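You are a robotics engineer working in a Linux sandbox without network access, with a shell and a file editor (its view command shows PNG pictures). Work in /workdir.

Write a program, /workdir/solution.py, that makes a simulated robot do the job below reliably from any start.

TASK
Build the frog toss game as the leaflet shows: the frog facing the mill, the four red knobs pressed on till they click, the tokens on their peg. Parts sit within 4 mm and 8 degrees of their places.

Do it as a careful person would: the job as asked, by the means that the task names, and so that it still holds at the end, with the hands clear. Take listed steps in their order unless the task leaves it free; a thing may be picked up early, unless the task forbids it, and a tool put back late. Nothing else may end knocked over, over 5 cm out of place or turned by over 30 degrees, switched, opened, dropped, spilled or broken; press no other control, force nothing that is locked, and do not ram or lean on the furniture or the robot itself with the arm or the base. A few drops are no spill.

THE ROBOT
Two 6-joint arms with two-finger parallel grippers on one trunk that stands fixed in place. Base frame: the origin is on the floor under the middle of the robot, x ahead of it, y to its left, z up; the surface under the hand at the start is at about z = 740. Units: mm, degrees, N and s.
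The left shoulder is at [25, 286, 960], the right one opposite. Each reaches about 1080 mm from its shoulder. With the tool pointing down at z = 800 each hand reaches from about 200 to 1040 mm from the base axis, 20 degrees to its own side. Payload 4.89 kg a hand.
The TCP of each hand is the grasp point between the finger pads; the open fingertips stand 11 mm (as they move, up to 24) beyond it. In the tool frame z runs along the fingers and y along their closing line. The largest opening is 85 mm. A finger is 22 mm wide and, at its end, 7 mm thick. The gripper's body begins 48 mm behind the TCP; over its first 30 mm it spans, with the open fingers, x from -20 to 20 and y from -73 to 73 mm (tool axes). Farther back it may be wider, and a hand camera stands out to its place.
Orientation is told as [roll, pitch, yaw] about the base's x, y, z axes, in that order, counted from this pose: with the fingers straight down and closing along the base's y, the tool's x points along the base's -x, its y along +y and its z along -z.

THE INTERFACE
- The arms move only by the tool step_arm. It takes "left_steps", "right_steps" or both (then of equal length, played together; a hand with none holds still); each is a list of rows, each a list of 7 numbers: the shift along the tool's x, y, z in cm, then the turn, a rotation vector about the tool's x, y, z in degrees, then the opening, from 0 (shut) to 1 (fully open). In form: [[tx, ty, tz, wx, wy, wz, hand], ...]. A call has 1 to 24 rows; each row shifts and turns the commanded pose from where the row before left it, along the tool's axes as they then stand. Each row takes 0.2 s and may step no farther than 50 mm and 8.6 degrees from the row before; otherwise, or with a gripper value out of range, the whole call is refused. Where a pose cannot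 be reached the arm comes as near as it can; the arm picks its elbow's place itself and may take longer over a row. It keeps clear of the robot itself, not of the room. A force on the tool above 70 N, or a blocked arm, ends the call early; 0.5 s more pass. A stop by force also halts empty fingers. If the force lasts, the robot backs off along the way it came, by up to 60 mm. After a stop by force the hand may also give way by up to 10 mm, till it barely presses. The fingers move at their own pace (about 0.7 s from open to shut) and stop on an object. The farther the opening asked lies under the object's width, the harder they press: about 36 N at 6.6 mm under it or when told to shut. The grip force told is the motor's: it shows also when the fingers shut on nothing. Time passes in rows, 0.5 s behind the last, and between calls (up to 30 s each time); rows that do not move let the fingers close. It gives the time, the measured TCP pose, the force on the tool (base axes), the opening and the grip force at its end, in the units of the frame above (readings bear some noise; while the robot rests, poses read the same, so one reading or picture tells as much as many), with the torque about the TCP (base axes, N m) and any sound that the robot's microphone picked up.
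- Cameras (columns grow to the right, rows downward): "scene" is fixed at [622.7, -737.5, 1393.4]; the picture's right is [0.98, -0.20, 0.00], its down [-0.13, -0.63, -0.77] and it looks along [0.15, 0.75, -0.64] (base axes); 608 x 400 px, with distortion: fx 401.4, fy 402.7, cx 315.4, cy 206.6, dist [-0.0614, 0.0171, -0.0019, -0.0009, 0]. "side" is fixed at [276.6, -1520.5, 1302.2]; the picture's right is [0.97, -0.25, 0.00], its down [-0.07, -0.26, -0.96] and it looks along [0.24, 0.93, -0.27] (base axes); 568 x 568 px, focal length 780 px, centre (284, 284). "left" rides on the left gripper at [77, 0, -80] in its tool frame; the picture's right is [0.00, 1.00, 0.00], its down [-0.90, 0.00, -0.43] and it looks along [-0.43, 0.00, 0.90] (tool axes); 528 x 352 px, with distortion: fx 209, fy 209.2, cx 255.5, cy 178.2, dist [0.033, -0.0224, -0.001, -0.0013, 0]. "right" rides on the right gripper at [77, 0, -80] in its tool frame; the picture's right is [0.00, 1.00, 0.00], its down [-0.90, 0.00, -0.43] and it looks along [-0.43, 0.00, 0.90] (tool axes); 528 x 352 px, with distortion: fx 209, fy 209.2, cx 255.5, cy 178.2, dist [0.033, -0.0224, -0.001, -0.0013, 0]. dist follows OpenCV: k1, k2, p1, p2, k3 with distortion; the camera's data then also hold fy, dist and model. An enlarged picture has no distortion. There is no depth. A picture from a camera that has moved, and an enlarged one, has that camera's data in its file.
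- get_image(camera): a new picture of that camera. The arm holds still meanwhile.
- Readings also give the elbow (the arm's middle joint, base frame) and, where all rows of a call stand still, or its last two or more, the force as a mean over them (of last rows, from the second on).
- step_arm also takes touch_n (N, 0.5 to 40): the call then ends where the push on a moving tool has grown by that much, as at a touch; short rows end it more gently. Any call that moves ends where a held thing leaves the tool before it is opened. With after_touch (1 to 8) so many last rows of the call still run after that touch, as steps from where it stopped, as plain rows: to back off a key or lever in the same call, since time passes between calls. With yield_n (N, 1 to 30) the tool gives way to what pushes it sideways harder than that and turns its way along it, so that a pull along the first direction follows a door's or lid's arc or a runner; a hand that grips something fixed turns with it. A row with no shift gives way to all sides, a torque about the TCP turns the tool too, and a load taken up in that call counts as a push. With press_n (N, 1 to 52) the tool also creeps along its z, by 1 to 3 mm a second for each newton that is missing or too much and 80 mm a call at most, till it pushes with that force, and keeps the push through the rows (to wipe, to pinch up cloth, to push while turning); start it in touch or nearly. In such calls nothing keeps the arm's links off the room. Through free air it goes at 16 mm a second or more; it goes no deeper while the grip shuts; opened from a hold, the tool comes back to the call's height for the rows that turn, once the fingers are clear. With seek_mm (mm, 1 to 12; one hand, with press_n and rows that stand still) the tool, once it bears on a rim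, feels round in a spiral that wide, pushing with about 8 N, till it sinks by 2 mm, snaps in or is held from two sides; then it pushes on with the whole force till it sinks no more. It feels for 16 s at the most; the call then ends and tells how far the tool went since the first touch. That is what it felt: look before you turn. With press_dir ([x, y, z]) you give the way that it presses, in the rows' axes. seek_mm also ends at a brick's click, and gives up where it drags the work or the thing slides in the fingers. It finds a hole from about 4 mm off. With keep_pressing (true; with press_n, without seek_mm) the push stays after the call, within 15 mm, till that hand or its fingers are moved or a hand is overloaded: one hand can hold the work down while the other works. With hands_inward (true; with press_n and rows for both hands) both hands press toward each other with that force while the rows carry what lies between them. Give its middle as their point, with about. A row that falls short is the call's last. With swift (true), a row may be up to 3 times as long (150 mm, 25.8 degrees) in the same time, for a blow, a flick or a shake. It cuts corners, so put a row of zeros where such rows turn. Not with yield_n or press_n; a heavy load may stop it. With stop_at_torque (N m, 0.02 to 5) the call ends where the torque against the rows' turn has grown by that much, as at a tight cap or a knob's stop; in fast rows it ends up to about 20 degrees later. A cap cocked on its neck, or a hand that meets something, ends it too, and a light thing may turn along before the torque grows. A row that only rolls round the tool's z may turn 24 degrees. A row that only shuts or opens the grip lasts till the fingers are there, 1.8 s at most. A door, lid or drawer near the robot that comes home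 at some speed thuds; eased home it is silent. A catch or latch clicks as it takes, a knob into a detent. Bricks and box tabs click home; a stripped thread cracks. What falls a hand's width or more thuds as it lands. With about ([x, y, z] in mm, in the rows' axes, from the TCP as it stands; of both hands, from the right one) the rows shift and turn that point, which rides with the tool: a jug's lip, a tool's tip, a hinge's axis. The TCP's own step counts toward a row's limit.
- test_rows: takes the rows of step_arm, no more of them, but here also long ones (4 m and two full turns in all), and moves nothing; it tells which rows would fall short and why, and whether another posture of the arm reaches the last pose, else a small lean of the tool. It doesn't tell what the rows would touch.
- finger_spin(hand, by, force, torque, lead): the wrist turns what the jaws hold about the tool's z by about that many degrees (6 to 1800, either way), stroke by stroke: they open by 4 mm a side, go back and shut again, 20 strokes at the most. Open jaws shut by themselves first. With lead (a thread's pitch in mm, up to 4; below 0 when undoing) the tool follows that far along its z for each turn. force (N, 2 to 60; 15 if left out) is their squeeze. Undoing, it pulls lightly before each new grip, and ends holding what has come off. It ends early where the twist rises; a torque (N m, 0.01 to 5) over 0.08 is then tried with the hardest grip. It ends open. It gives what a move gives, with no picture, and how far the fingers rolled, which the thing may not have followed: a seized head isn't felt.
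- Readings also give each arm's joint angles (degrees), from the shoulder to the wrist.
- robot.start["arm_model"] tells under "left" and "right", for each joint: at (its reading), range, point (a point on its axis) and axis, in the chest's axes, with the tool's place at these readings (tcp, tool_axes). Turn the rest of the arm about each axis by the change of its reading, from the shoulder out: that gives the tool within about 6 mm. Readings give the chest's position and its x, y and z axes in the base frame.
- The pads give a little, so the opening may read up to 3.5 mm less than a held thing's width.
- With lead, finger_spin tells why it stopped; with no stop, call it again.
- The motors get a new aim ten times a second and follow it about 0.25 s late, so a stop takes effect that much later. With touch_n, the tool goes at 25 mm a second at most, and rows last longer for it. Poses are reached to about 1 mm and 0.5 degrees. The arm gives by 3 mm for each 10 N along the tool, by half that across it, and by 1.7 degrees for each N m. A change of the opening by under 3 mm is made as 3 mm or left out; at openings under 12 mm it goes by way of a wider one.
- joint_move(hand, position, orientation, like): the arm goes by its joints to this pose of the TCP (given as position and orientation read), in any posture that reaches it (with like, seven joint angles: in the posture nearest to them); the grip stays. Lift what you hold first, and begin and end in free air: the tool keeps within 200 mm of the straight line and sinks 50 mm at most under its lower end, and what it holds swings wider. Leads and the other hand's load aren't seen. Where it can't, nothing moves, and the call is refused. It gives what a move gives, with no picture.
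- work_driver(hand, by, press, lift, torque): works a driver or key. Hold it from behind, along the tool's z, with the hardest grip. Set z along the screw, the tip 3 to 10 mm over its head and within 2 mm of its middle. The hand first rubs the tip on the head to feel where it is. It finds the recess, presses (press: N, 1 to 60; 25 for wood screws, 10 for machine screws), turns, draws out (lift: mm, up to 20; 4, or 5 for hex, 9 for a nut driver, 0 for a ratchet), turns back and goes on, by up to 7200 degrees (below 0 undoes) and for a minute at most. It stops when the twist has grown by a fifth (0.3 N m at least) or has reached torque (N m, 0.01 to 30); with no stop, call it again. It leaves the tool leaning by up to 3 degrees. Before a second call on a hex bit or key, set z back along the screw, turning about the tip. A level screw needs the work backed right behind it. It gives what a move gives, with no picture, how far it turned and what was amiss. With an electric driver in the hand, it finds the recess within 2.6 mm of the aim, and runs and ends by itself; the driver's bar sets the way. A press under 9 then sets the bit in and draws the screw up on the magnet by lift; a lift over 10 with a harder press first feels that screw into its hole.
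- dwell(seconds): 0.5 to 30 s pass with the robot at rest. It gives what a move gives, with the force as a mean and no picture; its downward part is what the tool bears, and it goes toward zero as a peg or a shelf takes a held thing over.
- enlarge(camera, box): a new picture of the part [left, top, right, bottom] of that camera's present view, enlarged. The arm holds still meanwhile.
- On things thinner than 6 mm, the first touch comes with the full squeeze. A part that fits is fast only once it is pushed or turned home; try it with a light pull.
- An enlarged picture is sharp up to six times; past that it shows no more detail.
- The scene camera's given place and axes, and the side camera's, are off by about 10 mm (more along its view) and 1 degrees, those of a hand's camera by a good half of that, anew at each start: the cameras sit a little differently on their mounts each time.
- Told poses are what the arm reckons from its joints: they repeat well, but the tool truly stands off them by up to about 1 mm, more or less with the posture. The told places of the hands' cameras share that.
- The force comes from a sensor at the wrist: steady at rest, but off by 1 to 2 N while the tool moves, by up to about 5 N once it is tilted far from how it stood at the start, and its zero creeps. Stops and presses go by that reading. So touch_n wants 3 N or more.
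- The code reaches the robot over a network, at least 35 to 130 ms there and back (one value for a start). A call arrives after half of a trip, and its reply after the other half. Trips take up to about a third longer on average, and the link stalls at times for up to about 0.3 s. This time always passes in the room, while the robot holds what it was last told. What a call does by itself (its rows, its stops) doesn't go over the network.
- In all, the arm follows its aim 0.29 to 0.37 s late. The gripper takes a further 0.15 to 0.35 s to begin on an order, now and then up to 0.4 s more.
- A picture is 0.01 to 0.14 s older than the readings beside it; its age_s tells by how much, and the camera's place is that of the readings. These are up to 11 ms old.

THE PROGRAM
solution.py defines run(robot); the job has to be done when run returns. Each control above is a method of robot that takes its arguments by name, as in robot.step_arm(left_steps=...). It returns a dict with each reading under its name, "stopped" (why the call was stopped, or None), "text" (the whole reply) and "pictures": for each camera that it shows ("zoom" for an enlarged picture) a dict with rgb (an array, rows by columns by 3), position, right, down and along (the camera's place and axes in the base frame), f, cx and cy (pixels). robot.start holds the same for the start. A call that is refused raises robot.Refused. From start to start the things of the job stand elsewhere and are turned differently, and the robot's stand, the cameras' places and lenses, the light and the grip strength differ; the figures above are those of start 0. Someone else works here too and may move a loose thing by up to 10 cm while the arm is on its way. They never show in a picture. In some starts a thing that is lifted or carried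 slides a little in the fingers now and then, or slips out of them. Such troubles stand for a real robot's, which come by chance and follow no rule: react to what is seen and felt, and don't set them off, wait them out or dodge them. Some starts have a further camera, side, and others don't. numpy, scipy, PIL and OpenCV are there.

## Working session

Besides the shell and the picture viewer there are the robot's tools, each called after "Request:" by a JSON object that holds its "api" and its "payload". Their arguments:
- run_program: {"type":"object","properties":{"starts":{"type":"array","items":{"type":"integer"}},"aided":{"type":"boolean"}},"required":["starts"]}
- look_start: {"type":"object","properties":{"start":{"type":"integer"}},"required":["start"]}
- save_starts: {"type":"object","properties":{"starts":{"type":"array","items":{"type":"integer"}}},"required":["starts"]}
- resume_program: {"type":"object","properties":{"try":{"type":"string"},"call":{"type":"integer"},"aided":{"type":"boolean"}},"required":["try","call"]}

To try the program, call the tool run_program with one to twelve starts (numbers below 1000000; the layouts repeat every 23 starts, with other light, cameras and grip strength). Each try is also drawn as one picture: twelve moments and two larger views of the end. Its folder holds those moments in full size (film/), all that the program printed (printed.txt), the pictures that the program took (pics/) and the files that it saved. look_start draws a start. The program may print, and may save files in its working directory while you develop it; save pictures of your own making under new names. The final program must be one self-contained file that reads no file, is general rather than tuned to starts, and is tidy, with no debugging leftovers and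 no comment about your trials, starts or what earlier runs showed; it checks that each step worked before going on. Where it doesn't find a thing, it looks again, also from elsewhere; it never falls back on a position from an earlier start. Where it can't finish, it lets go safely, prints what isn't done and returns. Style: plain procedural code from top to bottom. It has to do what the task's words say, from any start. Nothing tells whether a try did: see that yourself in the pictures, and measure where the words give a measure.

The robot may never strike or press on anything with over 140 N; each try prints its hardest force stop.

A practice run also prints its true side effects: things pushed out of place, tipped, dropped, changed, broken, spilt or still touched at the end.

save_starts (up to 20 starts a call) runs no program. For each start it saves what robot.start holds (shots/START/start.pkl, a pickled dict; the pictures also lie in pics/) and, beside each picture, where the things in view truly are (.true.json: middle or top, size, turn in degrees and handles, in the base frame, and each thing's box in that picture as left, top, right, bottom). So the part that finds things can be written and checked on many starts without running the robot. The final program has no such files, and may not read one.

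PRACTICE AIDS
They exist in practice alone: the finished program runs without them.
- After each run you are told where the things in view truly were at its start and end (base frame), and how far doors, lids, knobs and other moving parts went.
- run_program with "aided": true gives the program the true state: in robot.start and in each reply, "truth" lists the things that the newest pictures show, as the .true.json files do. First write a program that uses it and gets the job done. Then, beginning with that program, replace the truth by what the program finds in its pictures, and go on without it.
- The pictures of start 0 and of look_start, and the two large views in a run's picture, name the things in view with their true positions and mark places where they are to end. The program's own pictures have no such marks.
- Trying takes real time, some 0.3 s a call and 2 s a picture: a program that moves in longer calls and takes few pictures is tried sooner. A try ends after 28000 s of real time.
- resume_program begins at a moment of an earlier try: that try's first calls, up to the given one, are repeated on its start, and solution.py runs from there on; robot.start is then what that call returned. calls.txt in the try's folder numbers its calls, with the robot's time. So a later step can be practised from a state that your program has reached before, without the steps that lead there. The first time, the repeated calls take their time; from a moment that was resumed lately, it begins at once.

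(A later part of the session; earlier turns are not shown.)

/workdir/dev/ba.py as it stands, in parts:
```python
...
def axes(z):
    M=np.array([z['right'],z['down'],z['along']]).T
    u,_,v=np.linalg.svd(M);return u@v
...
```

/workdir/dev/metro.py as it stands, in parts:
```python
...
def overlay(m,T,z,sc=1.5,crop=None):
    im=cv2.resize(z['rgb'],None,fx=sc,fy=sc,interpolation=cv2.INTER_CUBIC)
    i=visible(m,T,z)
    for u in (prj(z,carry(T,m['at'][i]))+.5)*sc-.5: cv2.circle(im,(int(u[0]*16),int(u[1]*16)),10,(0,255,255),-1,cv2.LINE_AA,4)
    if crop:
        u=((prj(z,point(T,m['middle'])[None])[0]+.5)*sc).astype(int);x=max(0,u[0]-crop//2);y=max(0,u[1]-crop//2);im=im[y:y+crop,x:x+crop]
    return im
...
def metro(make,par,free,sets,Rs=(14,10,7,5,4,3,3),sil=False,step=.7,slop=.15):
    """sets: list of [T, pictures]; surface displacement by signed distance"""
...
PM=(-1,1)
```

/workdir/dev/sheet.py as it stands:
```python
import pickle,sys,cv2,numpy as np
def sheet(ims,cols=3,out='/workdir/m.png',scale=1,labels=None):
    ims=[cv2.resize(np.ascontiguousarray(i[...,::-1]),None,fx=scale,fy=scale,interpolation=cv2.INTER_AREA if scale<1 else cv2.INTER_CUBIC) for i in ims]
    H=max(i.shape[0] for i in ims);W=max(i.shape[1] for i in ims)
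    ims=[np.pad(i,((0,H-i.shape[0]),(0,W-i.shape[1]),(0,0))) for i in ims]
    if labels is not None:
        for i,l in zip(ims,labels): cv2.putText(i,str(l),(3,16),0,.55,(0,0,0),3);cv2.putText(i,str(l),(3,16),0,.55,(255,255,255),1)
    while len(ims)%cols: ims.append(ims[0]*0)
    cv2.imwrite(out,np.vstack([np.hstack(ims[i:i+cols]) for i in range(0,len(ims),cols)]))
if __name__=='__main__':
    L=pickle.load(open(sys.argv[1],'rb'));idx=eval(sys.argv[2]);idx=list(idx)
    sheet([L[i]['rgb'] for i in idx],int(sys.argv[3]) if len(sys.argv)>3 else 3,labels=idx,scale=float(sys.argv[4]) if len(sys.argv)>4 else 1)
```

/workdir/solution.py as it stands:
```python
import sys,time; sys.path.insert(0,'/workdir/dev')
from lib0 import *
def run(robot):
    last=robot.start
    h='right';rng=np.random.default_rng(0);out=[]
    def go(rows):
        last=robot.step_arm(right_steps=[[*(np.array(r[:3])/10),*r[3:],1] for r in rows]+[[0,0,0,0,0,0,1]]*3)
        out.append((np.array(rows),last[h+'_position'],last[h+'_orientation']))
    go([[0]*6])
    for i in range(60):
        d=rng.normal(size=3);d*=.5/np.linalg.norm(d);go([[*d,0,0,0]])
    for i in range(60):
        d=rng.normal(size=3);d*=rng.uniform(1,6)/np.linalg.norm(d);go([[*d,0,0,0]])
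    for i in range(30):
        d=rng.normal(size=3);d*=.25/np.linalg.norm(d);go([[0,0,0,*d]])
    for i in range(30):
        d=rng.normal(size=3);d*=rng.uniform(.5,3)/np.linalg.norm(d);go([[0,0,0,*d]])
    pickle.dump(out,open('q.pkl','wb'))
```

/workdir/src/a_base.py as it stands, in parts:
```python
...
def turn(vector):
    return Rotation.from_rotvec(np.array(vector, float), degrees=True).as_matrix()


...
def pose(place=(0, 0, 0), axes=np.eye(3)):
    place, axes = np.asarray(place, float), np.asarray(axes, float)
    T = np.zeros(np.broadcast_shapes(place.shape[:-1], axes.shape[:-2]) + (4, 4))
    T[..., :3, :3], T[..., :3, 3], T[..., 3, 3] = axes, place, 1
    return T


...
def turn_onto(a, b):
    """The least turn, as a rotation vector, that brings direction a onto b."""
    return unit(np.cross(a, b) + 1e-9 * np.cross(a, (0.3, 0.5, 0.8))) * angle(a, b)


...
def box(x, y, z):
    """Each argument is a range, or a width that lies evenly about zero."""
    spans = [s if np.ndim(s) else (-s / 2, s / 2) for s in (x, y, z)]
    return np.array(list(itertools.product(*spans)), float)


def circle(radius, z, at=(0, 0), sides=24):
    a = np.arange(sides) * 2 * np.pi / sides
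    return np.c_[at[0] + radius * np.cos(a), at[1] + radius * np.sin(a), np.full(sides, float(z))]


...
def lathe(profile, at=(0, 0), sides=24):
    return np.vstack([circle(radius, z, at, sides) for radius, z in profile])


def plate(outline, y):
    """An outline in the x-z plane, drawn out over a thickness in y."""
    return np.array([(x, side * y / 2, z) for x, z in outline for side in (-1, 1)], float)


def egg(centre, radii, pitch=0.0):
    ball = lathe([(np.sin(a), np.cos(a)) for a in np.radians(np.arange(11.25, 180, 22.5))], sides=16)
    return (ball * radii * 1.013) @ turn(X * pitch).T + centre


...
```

```bash
cd /workdir; cat > dev/t1.py <<'E'
import pickle,numpy as np
from scipy.spatial.transform import Rotation as Rot
np.set_printoptions(suppress=True,precision=2,linewidth=150)
o=pickle.load(open('runs/009_start4/q.pkl','rb'))
R0=np.diag([-1.,1,-1])
P=np.array([x[1] for x in o]);O=np.array([x[2] for x in o]);D=np.array([x[0][0] for x in o])
C=np.cumsum(D[:,:3]@R0,0)+P[0];CO=np.cumsum(D[:,3:]@R0,0)+O[0]
off=(P-C)[:121].mean(0);print(off);C+=off
for i in list(range(1,25))+list(range(61,80)):
    st=P[i]-P[i-1];print(i,'want',C[i]-P[i-1],'%.2f'%np.linalg.norm(C[i]-P[i-1]),'step',st,'%.2f'%np.linalg.norm(st),'res',C[i]-P[i],'%.2f'%np.linalg.norm(C[i]-P[i]))
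print(np.linalg.norm(C-P,axis=1)[61:121].mean(),np.linalg.norm(C-P,axis=1)[:121].max())
for i in list(range(121,133))+list(range(151,160)):
    st=O[i]-O[i-1];print(i,'want',CO[i]-O[i-1],'%.2f'%np.linalg.norm(CO[i]-O[i-1]),'step',st,'%.2f'%np.linalg.norm(st),'res',CO[i]-O[i],'%.2f'%np.linalg.norm(CO[i]-O[i]),P[i]-P[i-1])
E
python3 dev/t1.py
```

```text
[-0.18  0.11  0.03]
1 want [-0.27  0.02 -0.45] 0.53 step [0. 0. 0.] 0.00 res [-0.27  0.02 -0.45] 0.53
2 want [-0.36 -0.39 -0.73] 0.90 step [ 0.1  0.  -0.9] 0.91 res [-0.46 -0.39  0.17] 0.63
3 want [-0.83 -0.12  0.37] 0.91 step [-1.4  0.   0. ] 1.40 res [ 0.57 -0.12  0.37] 0.70
4 want [ 1.02 -0.35  0.36] 1.14 step [ 1.   0.1 -0.1] 1.01 res [ 0.02 -0.45  0.46] 0.64
5 want [ 0.46 -0.49  0.69] 0.97 step [0. 0. 0.] 0.00 res [ 0.46 -0.49  0.69] 0.97
6 want [ 0.84 -0.77  0.86] 1.43 step [ 0.4 -1.   0.9] 1.40 res [ 0.44  0.23 -0.04] 0.50
7 want [0.26 0.69 0.02] 0.74 step [-0.3  0.8  0.1] 0.86 res [ 0.56 -0.11 -0.08] 0.57
8 want [ 0.12 -0.32 -0.2 ] 0.39 step [0. 0. 0.] 0.00 res [ 0.12 -0.32 -0.2 ] 0.39
9 want [-0.26 -0.28  0.12] 0.40 step [0. 0. 0.] 0.00 res [-0.26 -0.28  0.12] 0.40
10 want [ 0.17 -0.5   0.01] 0.53 step [ 0.2 -0.7  0. ] 0.73 res [-0.03  0.2   0.01] 0.21
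11 want [0.46 0.1  0.09] 0.48 step [0. 0. 0.] 0.00 res [0.46 0.1  0.09] 0.48
12 want [ 0.06  0.26 -0.17] 0.32 step [0. 0. 0.] 0.00 res [ 0.06  0.26 -0.17] 0.32
13 want [ 0.38  0.2  -0.55] 0.70 step [ 0.1  0.  -0.8] 0.81 res [0.28 0.2  0.25] 0.42
14 want [-0.02 -0.06 -0.06] 0.08 step [0.  0.  0.1] 0.10 res [-0.02 -0.06 -0.16] 0.17
15 want [-0.45  0.19 -0.24] 0.54 step [ 0.   0.  -0.1] 0.10 res [-0.45  0.19 -0.14] 0.51
16 want [-0.39  0.49 -0.54] 0.82 step [0.  0.  0.1] 0.10 res [-0.39  0.49 -0.64] 0.89
17 want [-0.78  0.78 -0.72] 1.32 step [-1.1  0.9 -1.2] 1.86 res [ 0.32 -0.12  0.48] 0.59
18 want [ 0.75 -0.12  0.24] 0.80 step [1.  0.  0.1] 1.00 res [-0.25 -0.12  0.14] 0.31
19 want [ 0.21  0.02 -0.01] 0.21 step [0. 0. 0.] 0.00 res [ 0.21  0.02 -0.01] 0.21
20 want [-0.02 -0.37  0.21] 0.43 step [ 0.  -0.7 -0.2] 0.73 res [-0.02  0.33  0.41] 0.52
21 want [0.08 0.05 0.  ] 0.10 step [0. 0. 0.] 0.00 res [0.08 0.05 0.  ] 0.10
22 want [0.47 0.31 0.2 ] 0.59 step [0. 0. 0.] 0.00 res [0.47 0.31 0.2 ] 0.59
23 want [0.1  0.61 0.05] 0.62 step [0. 0. 0.] 0.00 res [0.1  0.61 0.05] 0.62
24 want [ 0.58  0.62 -0.09] 0.85 step [0. 0. 0.] 0.00 res [ 0.58  0.62 -0.09] 0.85
61 want [ 0.1  -3.23 -1.17] 3.43 step [ 0.3 -3.3 -1.2] 3.52 res [-0.2   0.07  0.03] 0.22
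62 want [0.83 1.31 1.17] 1.94 step [0.8 1.5 1. ] 1.97 res [ 0.03 -0.19  0.17] 0.26
63 want [-0.99 -1.57  5.82] 6.11 step [-0.9 -1.3  5.9] 6.11 res [-0.09 -0.27 -0.08] 0.30
64 want [-5.78 -0.54  1.41] 5.98 step [-6.1 -0.5  1.3] 6.26 res [ 0.32 -0.04  0.11] 0.34
65 want [ 4.08 -1.75  1.49] 4.68 step [ 4.5 -1.6  1.3] 4.95 res [-0.42 -0.15  0.19] 0.49
66 want [ 1.67 -2.09  5.26] 5.90 step [ 2.2 -1.6  5.5] 6.14 res [-0.53 -0.49 -0.24] 0.76
67 want [-1.64 -1.15 -0.47] 2.06 step [-1.3 -1.   0.3] 1.67 res [-0.34 -0.15 -0.77] 0.86
68 want [ 1.39  4.91 -1.27] 5.26 step [ 1.6  5.1 -1.2] 5.48 res [-0.21 -0.19 -0.07] 0.29
69 want [4.19 3.05 1.03] 5.29 step [4.  3.4 1.1] 5.36 res [ 0.19 -0.35 -0.07] 0.40
70 want [ 0.23 -3.25  4.41] 5.48 step [ 0.4 -3.5  4.3] 5.56 res [-0.17  0.25  0.11] 0.32
71 want [-0.01 -3.91  1.45] 4.17 step [ 0.2 -3.9  1.3] 4.12 res [-0.21 -0.01  0.15] 0.26
72 want [ 0.79  2.73 -1.86] 3.39 step [ 0.6  2.8 -2.2] 3.61 res [ 0.19 -0.07  0.34] 0.39
73 want [ 0.91 -1.6   1.4 ] 2.31 step [ 1.  -1.8  1.1] 2.33 res [-0.09  0.2   0.3 ] 0.37
74 want [-1.07  1.5   1.32] 2.26 step [-1.   0.9  1.1] 1.74 res [-0.07  0.6   0.22] 0.64
75 want [ 2.35 -0.72  4.47] 5.10 step [ 2.1 -0.9  4.1] 4.69 res [0.25 0.18 0.37] 0.48
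76 want [-0.83 -0.11 -0.34] 0.91 step [-1.  -0.2  0.4] 1.10 res [ 0.17  0.09 -0.74] 0.77
77 want [-5.63  0.75  0.51] 5.70 step [-5.2  0.8  0.6] 5.30 res [-0.43 -0.05 -0.09] 0.44
78 want [ 0.93 -5.2  -0.94] 5.36 step [ 0.5 -5.  -0.8] 5.09 res [ 0.43 -0.2  -0.14] 0.50
79 want [-2.85 -3.03 -2.61] 4.91 step [-2.5 -3.1 -2.1] 4.50 res [-0.35  0.07 -0.51] 0.62
0.4599863327129025 1.0192356498120432
121 want [-0.14 -0.02  0.21] 0.25 step [0. 0. 0.] 0.00 res [-0.14 -0.02  0.21] 0.25 [0.  0.  0.1]
122 want [-0.33  0.13  0.25] 0.44 step [0. 0. 0.] 0.00 res [-0.33  0.13  0.25] 0.44 [0. 0. 0.]
123 want [-0.55  0.1   0.37] 0.67 step [-0.5 -0.1  0.5] 0.71 res [-0.05  0.2  -0.13] 0.24 [0.  0.1 0. ]
124 want [-0.03  0.38  0.03] 0.38 step [-0.1  0.5  0. ] 0.51 res [ 0.07 -0.12  0.03] 0.14 [0.1 0.  0. ]
125 want [-0.13 -0.21 -0.07] 0.26 step [0. 0. 0.] 0.00 res [-0.13 -0.21 -0.07] 0.26 [0. 0. 0.]
126 want [-0.24 -0.24 -0.29] 0.45 step [-0.3 -0.3 -0.4] 0.58 res [0.06 0.06 0.11] 0.13 [ 0.   0.  -0.1]
127 want [0.24 0.22 0.11] 0.35 step [0. 0. 0.] 0.00 res [0.24 0.22 0.11] 0.35 [0. 0. 0.]
128 want [ 0.34  0.36 -0.08] 0.50 step [0.3 0.3 0. ] 0.42 res [ 0.04  0.06 -0.08] 0.10 [ 0.  -0.1  0.3]
129 want [-0.04  0.27 -0.19] 0.33 step [0. 0. 0.] 0.00 res [-0.04  0.27 -0.19] 0.33 [0. 0. 0.]
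130 want [-0.27  0.17 -0.21] 0.38 step [0. 0. 0.] 0.00 res [-0.27  0.17 -0.21] 0.38 [0. 0. 0.]
131 want [-0.49  0.16 -0.32] 0.61 step [-0.5  0.  -0.5] 0.71 res [0.01 0.16 0.18] 0.24 [0.  0.1 0. ]
132 want [-0.1   0.38  0.2 ] 0.45 step [0.  0.5 0. ] 0.50 res [-0.1  -0.12  0.2 ] 0.26 [0.1 0.  0. ]
151 want [-0.59 -0.44  0.22] 0.77 step [-0.5 -0.5  0. ] 0.71 res [-0.09  0.06  0.22] 0.25 [-0.2  0.   0. ]
152 want [ 0.41 -0.06 -0.98] 1.07 step [ 0.5  0.  -1. ] 1.12 res [-0.09 -0.06  0.02] 0.11 [0.3 0.8 0. ]
153 want [-0.78  0.62  0.64] 1.18 step [-0.5  0.5  0.5] 0.87 res [-0.28  0.12  0.14] 0.33 [0.1 0.1 0. ]
154 want [-0.83 -1.1   1.32] 1.90 step [-0.9 -1.1  1.5] 2.07 res [ 0.07  0.   -0.18] 0.20 [0.  0.2 0. ]
155 want [-0.39 -0.32 -1.34] 1.43 step [-0.3 -0.3 -1.4] 1.46 res [-0.09 -0.02  0.06] 0.11 [-0.2  0.  -0.2]
156 want [-0.04  0.77 -0.28] 0.82 step [-0.1  0.7 -0.3] 0.77 res [0.06 0.07 0.02] 0.10 [0.2 0.  0.3]
157 want [ 0.51  2.55 -1.09] 2.82 step [ 0.3  2.6 -1.2] 2.88 res [ 0.21 -0.05  0.11] 0.25 [-0.1  0.   0. ]
158 want [1.07 0.15 0.73] 1.31 step [1.  0.1 0.6] 1.17 res [0.07 0.05 0.13] 0.16 [ 0.  -0.2  0. ]
159 want [ 0.32  0.3  -0.99] 1.08 step [ 0.  0. -1.] 1.00 res [0.32 0.3  0.01] 0.44 [0. 0. 0.]
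```

```bash
cd /workdir/dev; cat > m2.py <<'E'
from metro import *
L8=pickle.load(open('/workdir/dev/L8.pkl','rb'))
def frog(tw,td,th,pw,pd,py,pt,by,bz,b1,b2,b3,bp,hy,hz,h1,h2,h3,hp,jy,jz,j1,j2,j3,jp,ex,ey,ez,er,tx,ty,tz,t1,t2,t3,lx,ly,lz,l1,l2,lp):
    S=[box(tw,td,(0,th)),box(pw,(py-pd/2,py+pd/2),(th,th+pt)),egg((0,by,bz),(b1,b2,b3),bp*5),egg((0,hy,hz),(h1,h2,h3),hp*5),egg((0,jy,jz),(j1,j2,j3),jp*5)]
    for s in PM: S+=[egg((s*ex,ey,ez),(er,er,er)),egg((s*tx,ty,tz),(t1,t2,t3)),egg((s*lx,ly,lz),(l1,l1,l2),lp*5)]
    return S,[]
p=dict(tw=12,td=16,th=12,pw=40,pd=40,py=0,pt=3,by=4,bz=28,b1=15.5,b2=17,b3=13.5,bp=-6,hy=-9,hz=44,h1=14.5,h2=13.5,h3=6,hp=-6,jy=-14,jz=33,j1=13,j2=11,j3=3.5,jp=0,ex=8,ey=-6,ez=50,er=4,tx=15,ty=8,tz=22,t1=5.5,t2=11.5,t3=7.5,lx=13,ly=-12,lz=22,l1=3.2,l2=10,lp=-6)
idx=(0,2,4,6,8,10,12,14,16)
S=[[pose([795,-370,739],turn(Z*96))@pose([0,3,0]),[L8[i] for i in idx]]]
m,p=metro(frog,p,[k for k in p if k not in('py','tw','td')],S,Rs=(10,8,12,12,10,10,8,8,6,6,5,4,3,3),step=1.)
ims=[overlay(m,S[0][0],L8[i],1.5,440) for i in idx[:8]]
sheet(ims,4)
E
python3 m2.py
```

```text
th=11.72 pw=39.28 pd=37.45 pt=2.36 by=4.27 bz=27.97 b1=15.85 b2=18.49 b3=13.14 bp=-5.52 hy=-8.68 hz=44.83 h1=15.25 h2=14.55 h3=5.12 hp=-6.75 jy=-11.69 jz=33.50 j1=15.40 j2=13.75 j3=4.29 jp=1.95 ex=7.99 ey=-6.68 ez=50.25 er=3.93 tx=14.38 ty=8.08 tz=22.15 t1=6.05 t2=11.44 t3=8.00 lx=13.77 ly=-11.13 lz=22.48 l1=3.17 l2=9.92 lp=-5.54 | med 0.52 px
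  pose [ 793.57 -369.68  739.9 ] z axis [0. 0. 1.] yaw 96.1
```

View /workdir/m.png

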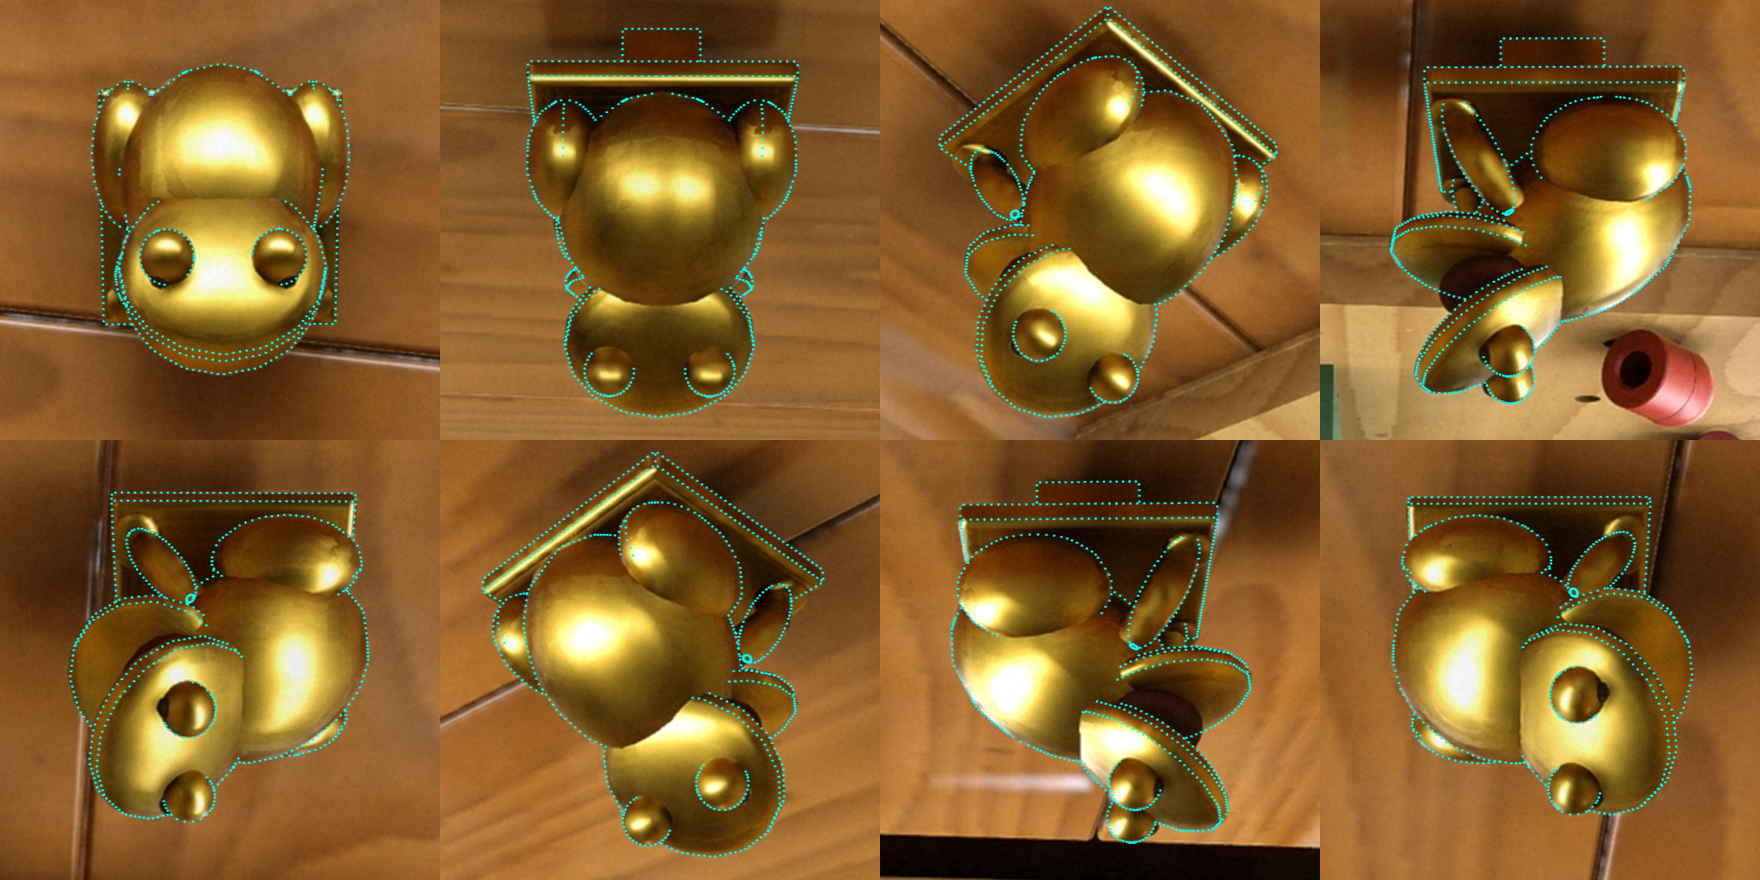

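```bash
cd /workdir/dev; cat > m3.py <<'E'
from metro import *
L8=pickle.load(open('/workdir/dev/L8.pkl','rb'))
ims=[]
def post(tw,td,th,w,d,h,H,sw,cy,cz):
    S=[box(tw,td,(0,th)),box(w,d,(th,h))]
    for s in PM: S.append(plate([(s*sw/2,h),(s*d/2,h),(s*d/2,H),(s*(sw/2+cy),H),(s*sw/2,H-cz)],w)[:,[1,0,2]])
    return S,[]
p=dict(tw=6,td=10,th=10,w=12,d=16,h=33,H=44,sw=6,cy=1.5,cz=3)
S=[[pose([574,-202,739.3],turn(Z*131)),[L7[i] for i in (40,42,44,46)]],[pose([568,-148,739.3],turn(Z*36)),[L7[i] for i in (42,44,46)]]]
m,p=metro(post,p,[k for k in p if k!='H'],S,Rs=(12,8,10,8,6,5,4,3,3),step=.7)
ims+=[overlay(m,S[0][0],L7[i],1.5,440) for i in (42,46)]
def knob(r,h,r1,z1,r2,z2,r3,z3,r4,z4,rb):
    return [lathe([(r,0),(r,h)]),lathe([(r,h),(r1,z1),(r2,z2),(r3,z3),(r4,z4)])],[(circle(rb,0),-Z)]
p=dict(r=9,h=13,r1=9.5,z1=17,r2=8,z2=21.5,r3=4.5,z3=24,r4=1,z4=25,rb=4.2)
a=np.radians(29);T=pose([672-12.5*np.cos(a),-214-12.5*np.sin(a),764.3],turn(turn_onto(Z,[np.cos(a),np.sin(a),.03])))
S=[[T,[L7[i] for i in (24,26,28,30)]]]
m,p=metro(knob,p,[k for k in p if k not in('r4',)],S,Rs=(16,10,10,8,6,5,4,3,3),step=.7)
ims+=[overlay(m,S[0][0],L7[i],1.5,440) for i in (24,30)]
def bridge(ro,ri,t,zc,z0,pr,px):
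    A=np.radians(np.arange(9)*22.5);S=[plate([(r*np.cos(b),zc+r*np.sin(b)) for r in(ri,ro) for b in A[i:i+2]],t) for i in range(8)]
    for s in PM: S+=[box(sorted((s*ri,s*ro)),t,(z0,zc)),lathe([(pr,0),(pr,z0)],(s*px,0))]
    return S,[]
p=dict(ro=29,ri=21,t=14,zc=27,z0=9,pr=3,px=25)
S=[[pose([672,-395,739.3],turn(Z*7)),[L7[i] for i in (32,34,36,38)]]]
m,p=metro(bridge,p,list(p),S,Rs=(12,8,10,8,6,5,4,3,3),step=.7)
ims+=[overlay(m,S[0][0],L7[i],1.5,440) for i in (34,38)]
def mill(L,r,cr,c0,c1,w,R,t):
    sw=lambda v:v[:,[2,0,1]]
    S=[sw(lathe([(r,-L/2),(r,L/2)])),box(w,2*R,t),box(w,t,2*R)]+[sw(lathe([(cr,s*c0),(cr,s*c1)])) for s in PM]
    return S,[]
p=dict(L=92,r=2.5,cr=4.5,c0=26,c1=29.5,w=44,R=18,t=3)
S=[[pose([743,-361,761.3],turn(Z*77)@turn(Y*-25)@turn(X*45)),[L7[i] for i in (16,18,20,22)]]]
m,p=metro(mill,p,list(p),S,Rs=(16,10,10,8,6,5,4,3,3),step=.7)
ims+=[overlay(m,S[0][0],L7[i],1.5,440) for i in (18,20)]
def token(r,h,rb): return [lathe([(r,0),(r,h)],sides=32)],[(circle(rb,h),Z)]
p=dict(r=16,h=7,rb=5.3)
S=[[pose([623,-205,765.3]),[L7[i] for i in (48,50,52)]]]
m,p=metro(token,p,list(p),S,Rs=(10,8,6,5,4,3,3),step=.7)
ims+=[overlay(m,S[0][0],L7[i],1.5,440) for i in (48,50)]
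def board(t,a,b,W):
    A=np.radians(np.arange(0,181,15));return [plate([(-W/2,11),(W/2,11)]+[(W/2*np.cos(x),a+b*np.sin(x)) for x in A],t)],[]
p=dict(t=8,a=60,b=31,W=180)
S=[[pose([835,-155,744.9],turn(Z*-90)),[L8[i] for i in range(20,26)]],[pose([885,-205,744.3],turn(Z*-90)),[L7[i] for i in range(54,60)]]]
m,p=metro(board,p,list(p),S,Rs=(10,8,10,8,6,5,4,3,3),step=1.5)
ims+=[overlay(m,S[0][0],L8[20],1.5)[:440,:440],overlay(m,S[1][0],L7[56],1.5)[:440,300:740]]
sheet(ims,4)
E
python3 m3.py
```

```text
tw=5.95 td=9.93 th=10.99 w=11.89 d=15.83 h=33.78 sw=5.96 cy=1.98 cz=3.86 | med 0.25 px
  pose [ 572.94 -202.37  739.76] z axis [-0.  0.  1.] yaw 130.5
  pose [ 566.74 -148.39  739.69] z axis [-0.01 -0.    1.  ] yaw 36.3
r=9.01 h=11.47 r1=9.50 z1=16.76 r2=7.86 z2=21.77 r3=3.83 z3=24.63 z4=24.90 rb=4.55 | med 0.25 px
  pose [ 660.12 -219.68  763.97] z axis [0.89 0.46 0.02] yaw -60.6
ro=28.99 ri=20.97 t=14.17 zc=27.27 z0=11.22 pr=2.97 px=24.97 | med 0.24 px
  pose [ 671.   -394.82  738.97] z axis [0. 0. 1.] yaw 7.0
L=91.57 r=2.36 cr=4.87 c0=26.46 c1=29.57 w=41.85 R=17.89 t=2.63 | med 0.31 px
  pose [ 742.55 -360.9   761.13] z axis [ 0.67 -0.43  0.6 ] yaw 77.0
r=15.73 h=6.90 rb=5.31 | med 0.41 px
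  pose [ 622.46 -205.43  765.25] z axis [0.01 0.01 1.  ] yaw -4.2
t=8.06 a=60.81 b=29.78 W=179.78 | med 0.12 px
  pose [ 835.53 -154.68  744.72] z axis [ 0. -0.  1.] yaw -90.1
  pose [ 884.22 -205.26  744.51] z axis [ 0. -0.  1.] yaw -89.9
```

View /workdir/m.png

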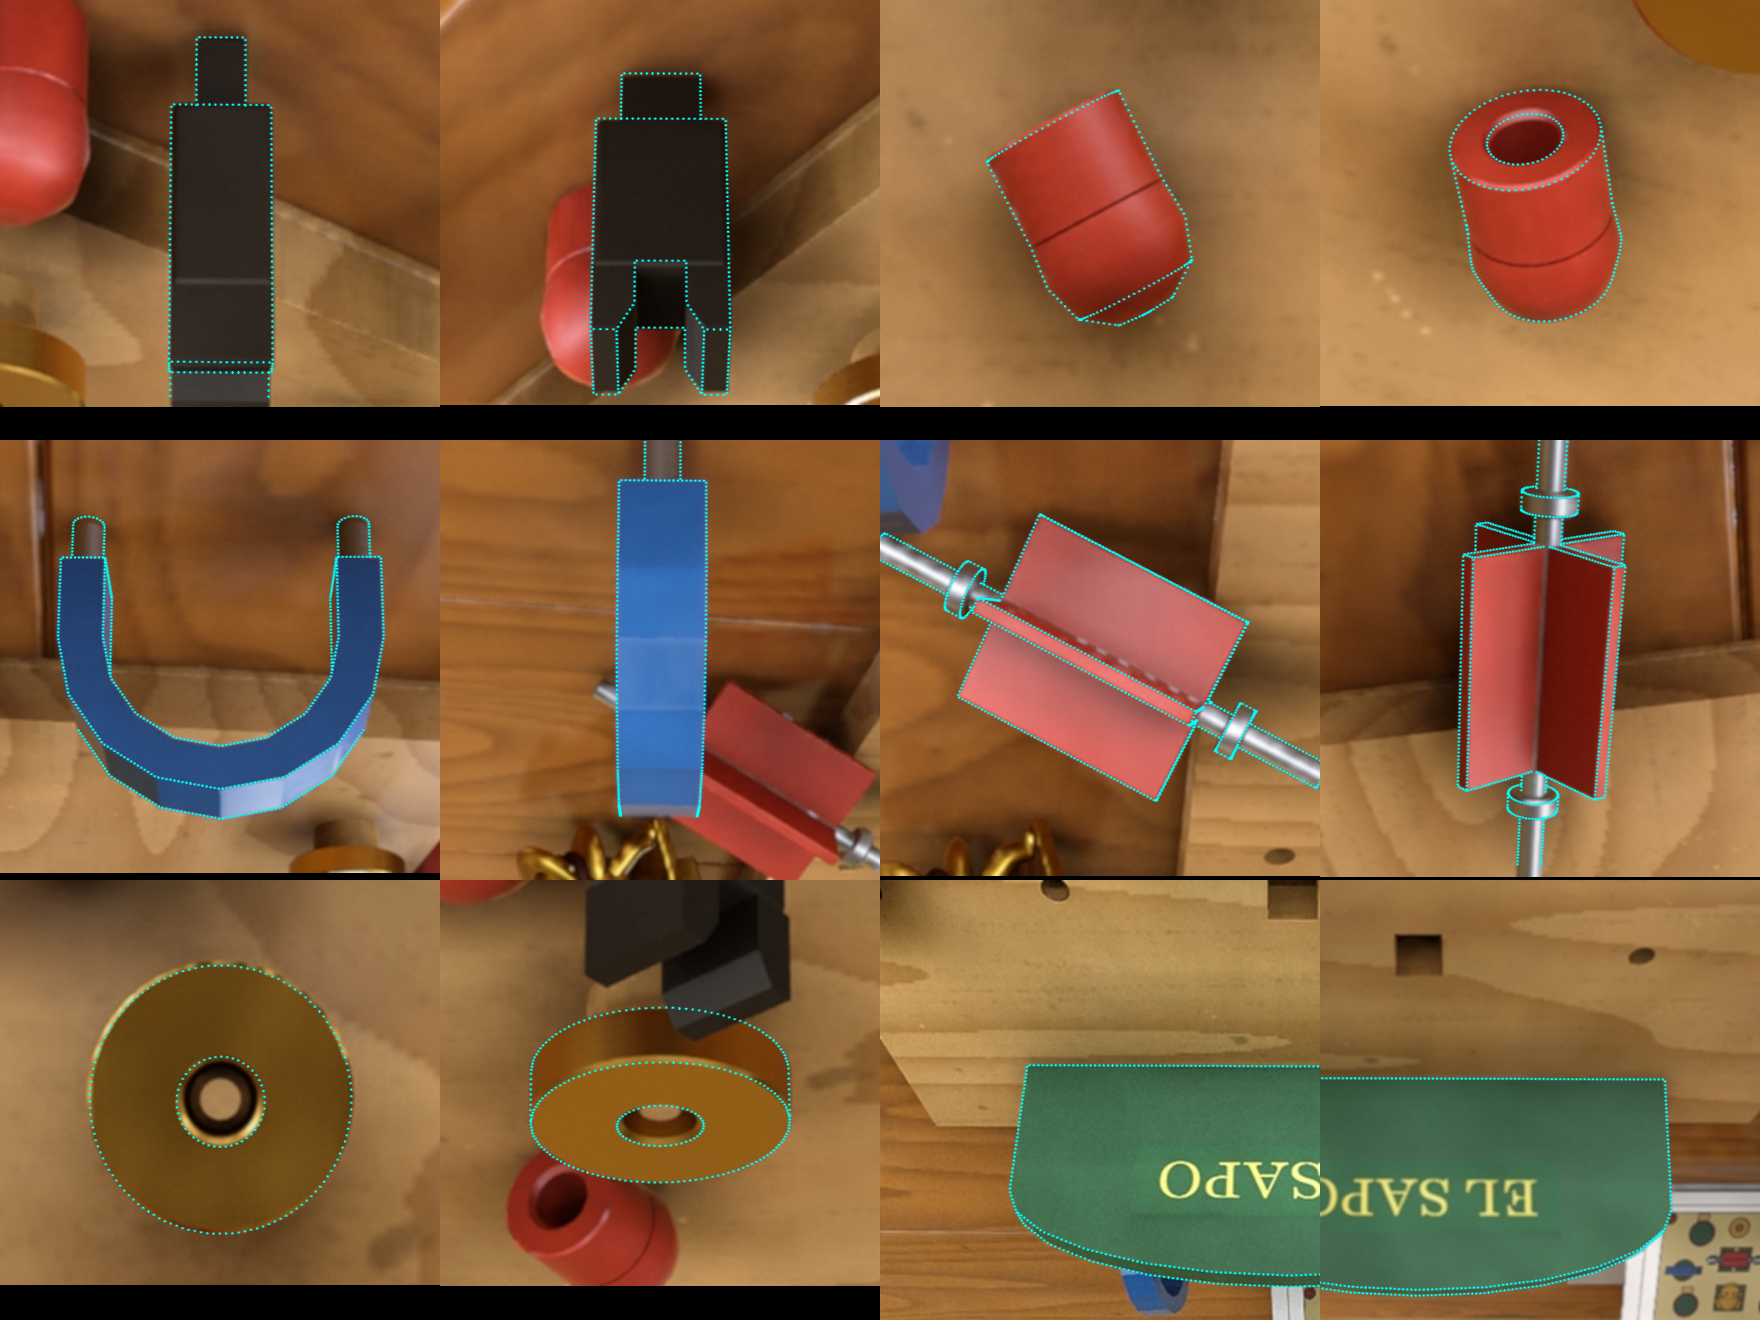

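```bash
cd /workdir
cat > dev/t1.py <<'E'
import pickle,cv2,numpy as np,sys
sys.path.insert(0,'dev')
from sheet import sheet
L=pickle.load(open('dev/L8.pkl','rb'));out=[]
for i in (26,27,28,29):
    z=L[i];c=np.array(z['last']['left_position']);s=1.5;W,H=330,400
    K=np.array([[z['f'],0,z['cx']-.5],[0,z['f'],z['cy']-.5],[0,0,1]]);ex=np.array([1.,0,0]);ey=np.array([0,0,-1.])
    A=np.array([ex/s,ey/s,c-ex*110-ey*230-z['P']]).T
    im=cv2.warpPerspective(z['rgb'],K@z['Q'].T@A,(W,H),flags=cv2.WARP_INVERSE_MAP|cv2.INTER_CUBIC)
    im=(255*(im/255.)**.55).astype(np.uint8);im=cv2.resize(im,None,fx=4/3,fy=4/3,interpolation=cv2.INTER_CUBIC)
    for a in range(-100,101,20):
        for b in range(-220,40,20): cv2.circle(im,((a+110)*2,(b+230)*2),2 if a==0 or b==0 or b==-100 else 1,(255,0,0),-1)
    out.append(im)
for s in (15,21,13,6):
    d=pickle.load(open(f'shots/{s}/start.pkl','rb'));import json
    t=[t for t in json.load(open(f'shots/{s}/pics/000_scene.true.json'))['things'] if 'back' in t['name']][0];b=t['box']
    print(d['pictures']['scene']['position'],t['centre'])
    out.append(cv2.resize(d['pictures']['scene']['rgb'][b[1]:b[3],b[0]:b[2]],(300,300),interpolation=cv2.INTER_CUBIC))
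sheet(out,4)
E
python3 dev/t1.py; python3 - <<'E'
import cv2
m=cv2.imread('/workdir/m.png');cv2.imwrite('/workdir/m.png',m[:840])
E
```

```text
[1167.7 -498.1 1536.2] [885.0, -155.0, 790.0]
[1089.6 -347.2 1693.1] [885.0, -205.0, 790.0]
[1032.4 -450.5 1631. ] [835.0, -155.0, 790.0]
[1147.5 -373.7 1699.4] [885.0, -205.0, 790.0]
```

View /workdir/m.png

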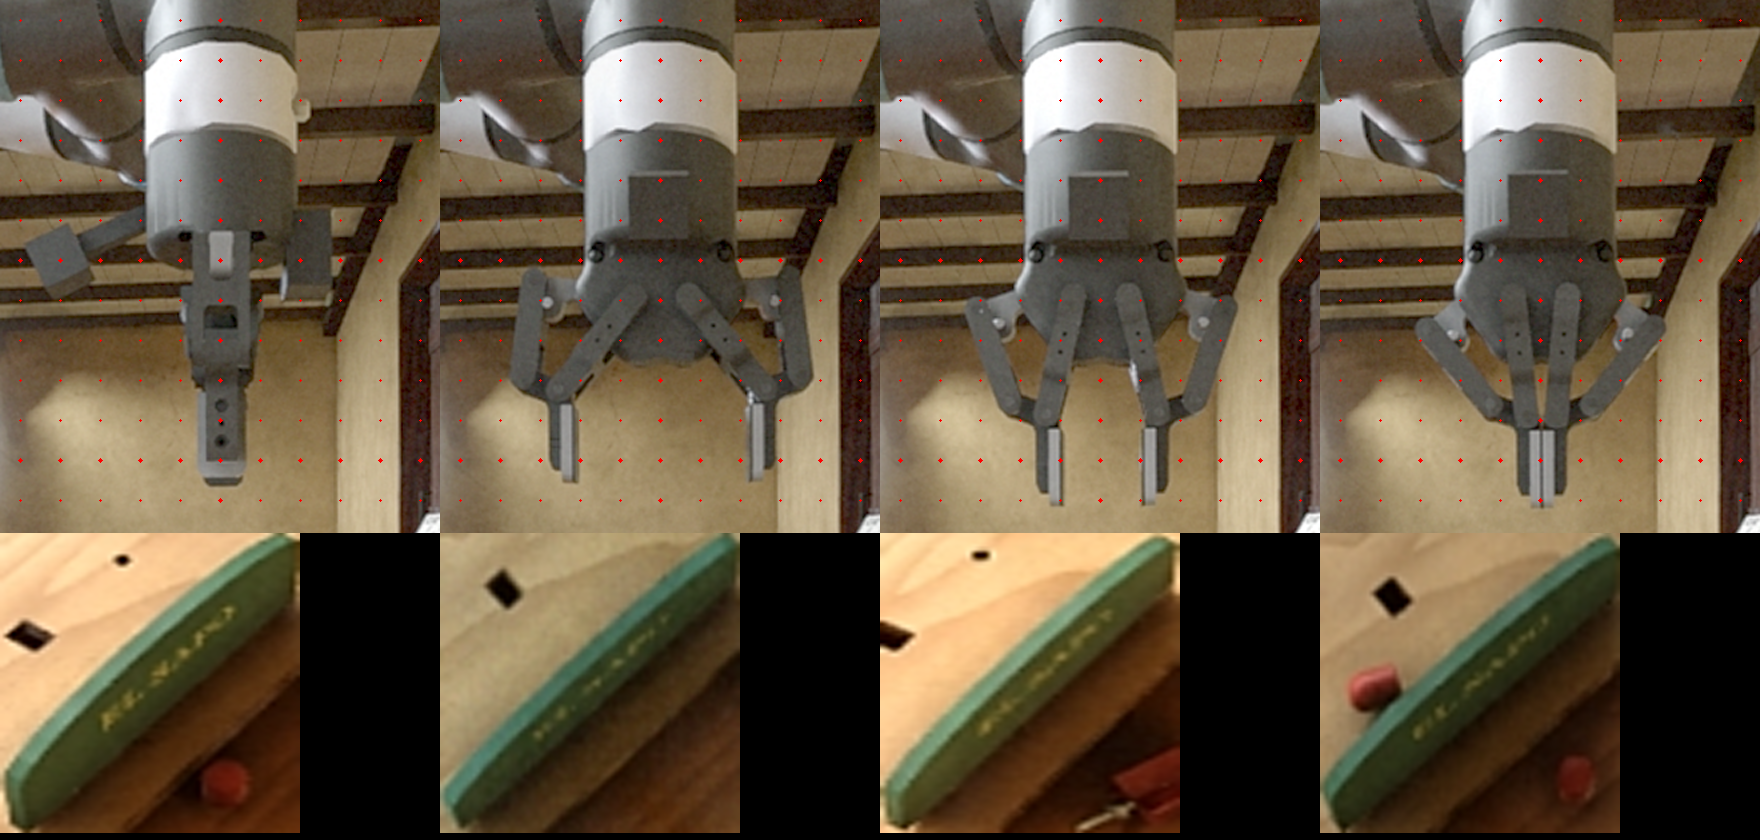

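```bash
cd /workdir; cat > dev/t1.py <<'E'
import pickle,numpy as np,sys
sys.path.insert(0,'dev')
from ba import axes
from scipy.spatial.transform import Rotation as Rot
a=np.radians(25.49);M=np.array([[0,1,0],[-np.cos(a),0,-np.sin(a)],[-np.sin(a),0,np.cos(a)]]).T
for f in ('L6','L7','L8'):
    L=pickle.load(open(f'dev/{f}.pkl','rb'));seen=set();A=[];B=[];r=[]
    for z in L:
        if z['pid'] in seen: continue
        seen.add(z['pid']);R=axes(z)@M.T;r.append(Rot.from_matrix(z['R'].T@R).as_rotvec(degrees=True))
        A.append(np.c_[R,np.eye(3)]);B.append(z['position']-z['p'])
    x=np.linalg.lstsq(np.vstack(A),np.concatenate(B),rcond=None)[0];print(f,x,(np.vstack(A)@x-np.concatenate(B)).reshape(-1,3).std(0),np.mean(r,0),np.std(r,0))
for s in range(8):
    d=pickle.load(open(f'shots/{s}/start.pkl','rb'))
    print(s,[ (d['pictures'][h]['position']-d[h+'_position']-axes(d['pictures'][h])@M.T@[77,0,-80]).round(1) for h in ('left','right')],d['arm_model']['left']['point'][0],d['pictures']['left']['f'],d['pictures']['left']['cx'],d['pictures']['left']['cy'],d['pictures']['left']['rgb'].shape)
E
python3 dev/t1.py
```

```text
L6 [ 77.001   0.01  -79.574   0.541  -0.406  -0.677] [0.145 0.117 0.14 ] [ 0.005  0.019 -0.031] [0.035 0.049 0.027]
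L7 [ 76.929   0.137 -79.994  -0.493  -0.318  -0.612] [0.155 0.147 0.135] [-0.024 -0.022 -0.046] [0.045 0.044 0.032]
L8 [ 76.85    0.018 -80.044   0.151   0.414  -0.528] [0.145 0.113 0.163] [ 0.035 -0.052  0.007] [0.076 0.065 0.053]
0 [array([-0.4, -0.9, -1.2]), array([ 0. , -0.4, -0.6])] [60.0, 420.0, 0.0] 209.0 255.5 178.2 (352, 528, 3)
1 [array([ 0.7,  0.5, -1.3]), array([ 0.4,  0.4, -0.4])] [60.0, 420.0, 0.0] 209.0 255.5 178.2 (352, 528, 3)
2 [array([ 0.2,  0.4, -1.1]), array([-0. ,  0.2, -0.6])] [60.0, 420.0, 0.0] 209.0 255.5 178.2 (352, 528, 3)
3 [array([ 0.8, -0.3, -1.4]), array([ 0.6, -0. , -0.2])] [60.0, 420.0, 0.0] 209.0 255.5 178.2 (352, 528, 3)
4 [array([ 0.8,  0.3, -1. ]), array([ 0.3,  0.6, -0.4])] [60.0, 420.0, 0.0] 209.0 255.5 178.2 (352, 528, 3)
5 [array([ 0.7,  0.5, -1.1]), array([ 0.2,  0.7, -0.4])] [60.0, 420.0, 0.0] 209.0 255.5 178.2 (352, 528, 3)
6 [array([-0.6, -0.2, -1.2]), array([-0.4, -0.2, -0.6])] [60.0, 420.0, 0.0] 209.0 255.5 178.2 (352, 528, 3)
7 [array([ 0.3,  0.4, -1. ]), array([ 0.3,  0.3, -0.2])] [60.0, 420.0, 0.0] 209.0 255.5 178.2 (352, 528, 3)
```

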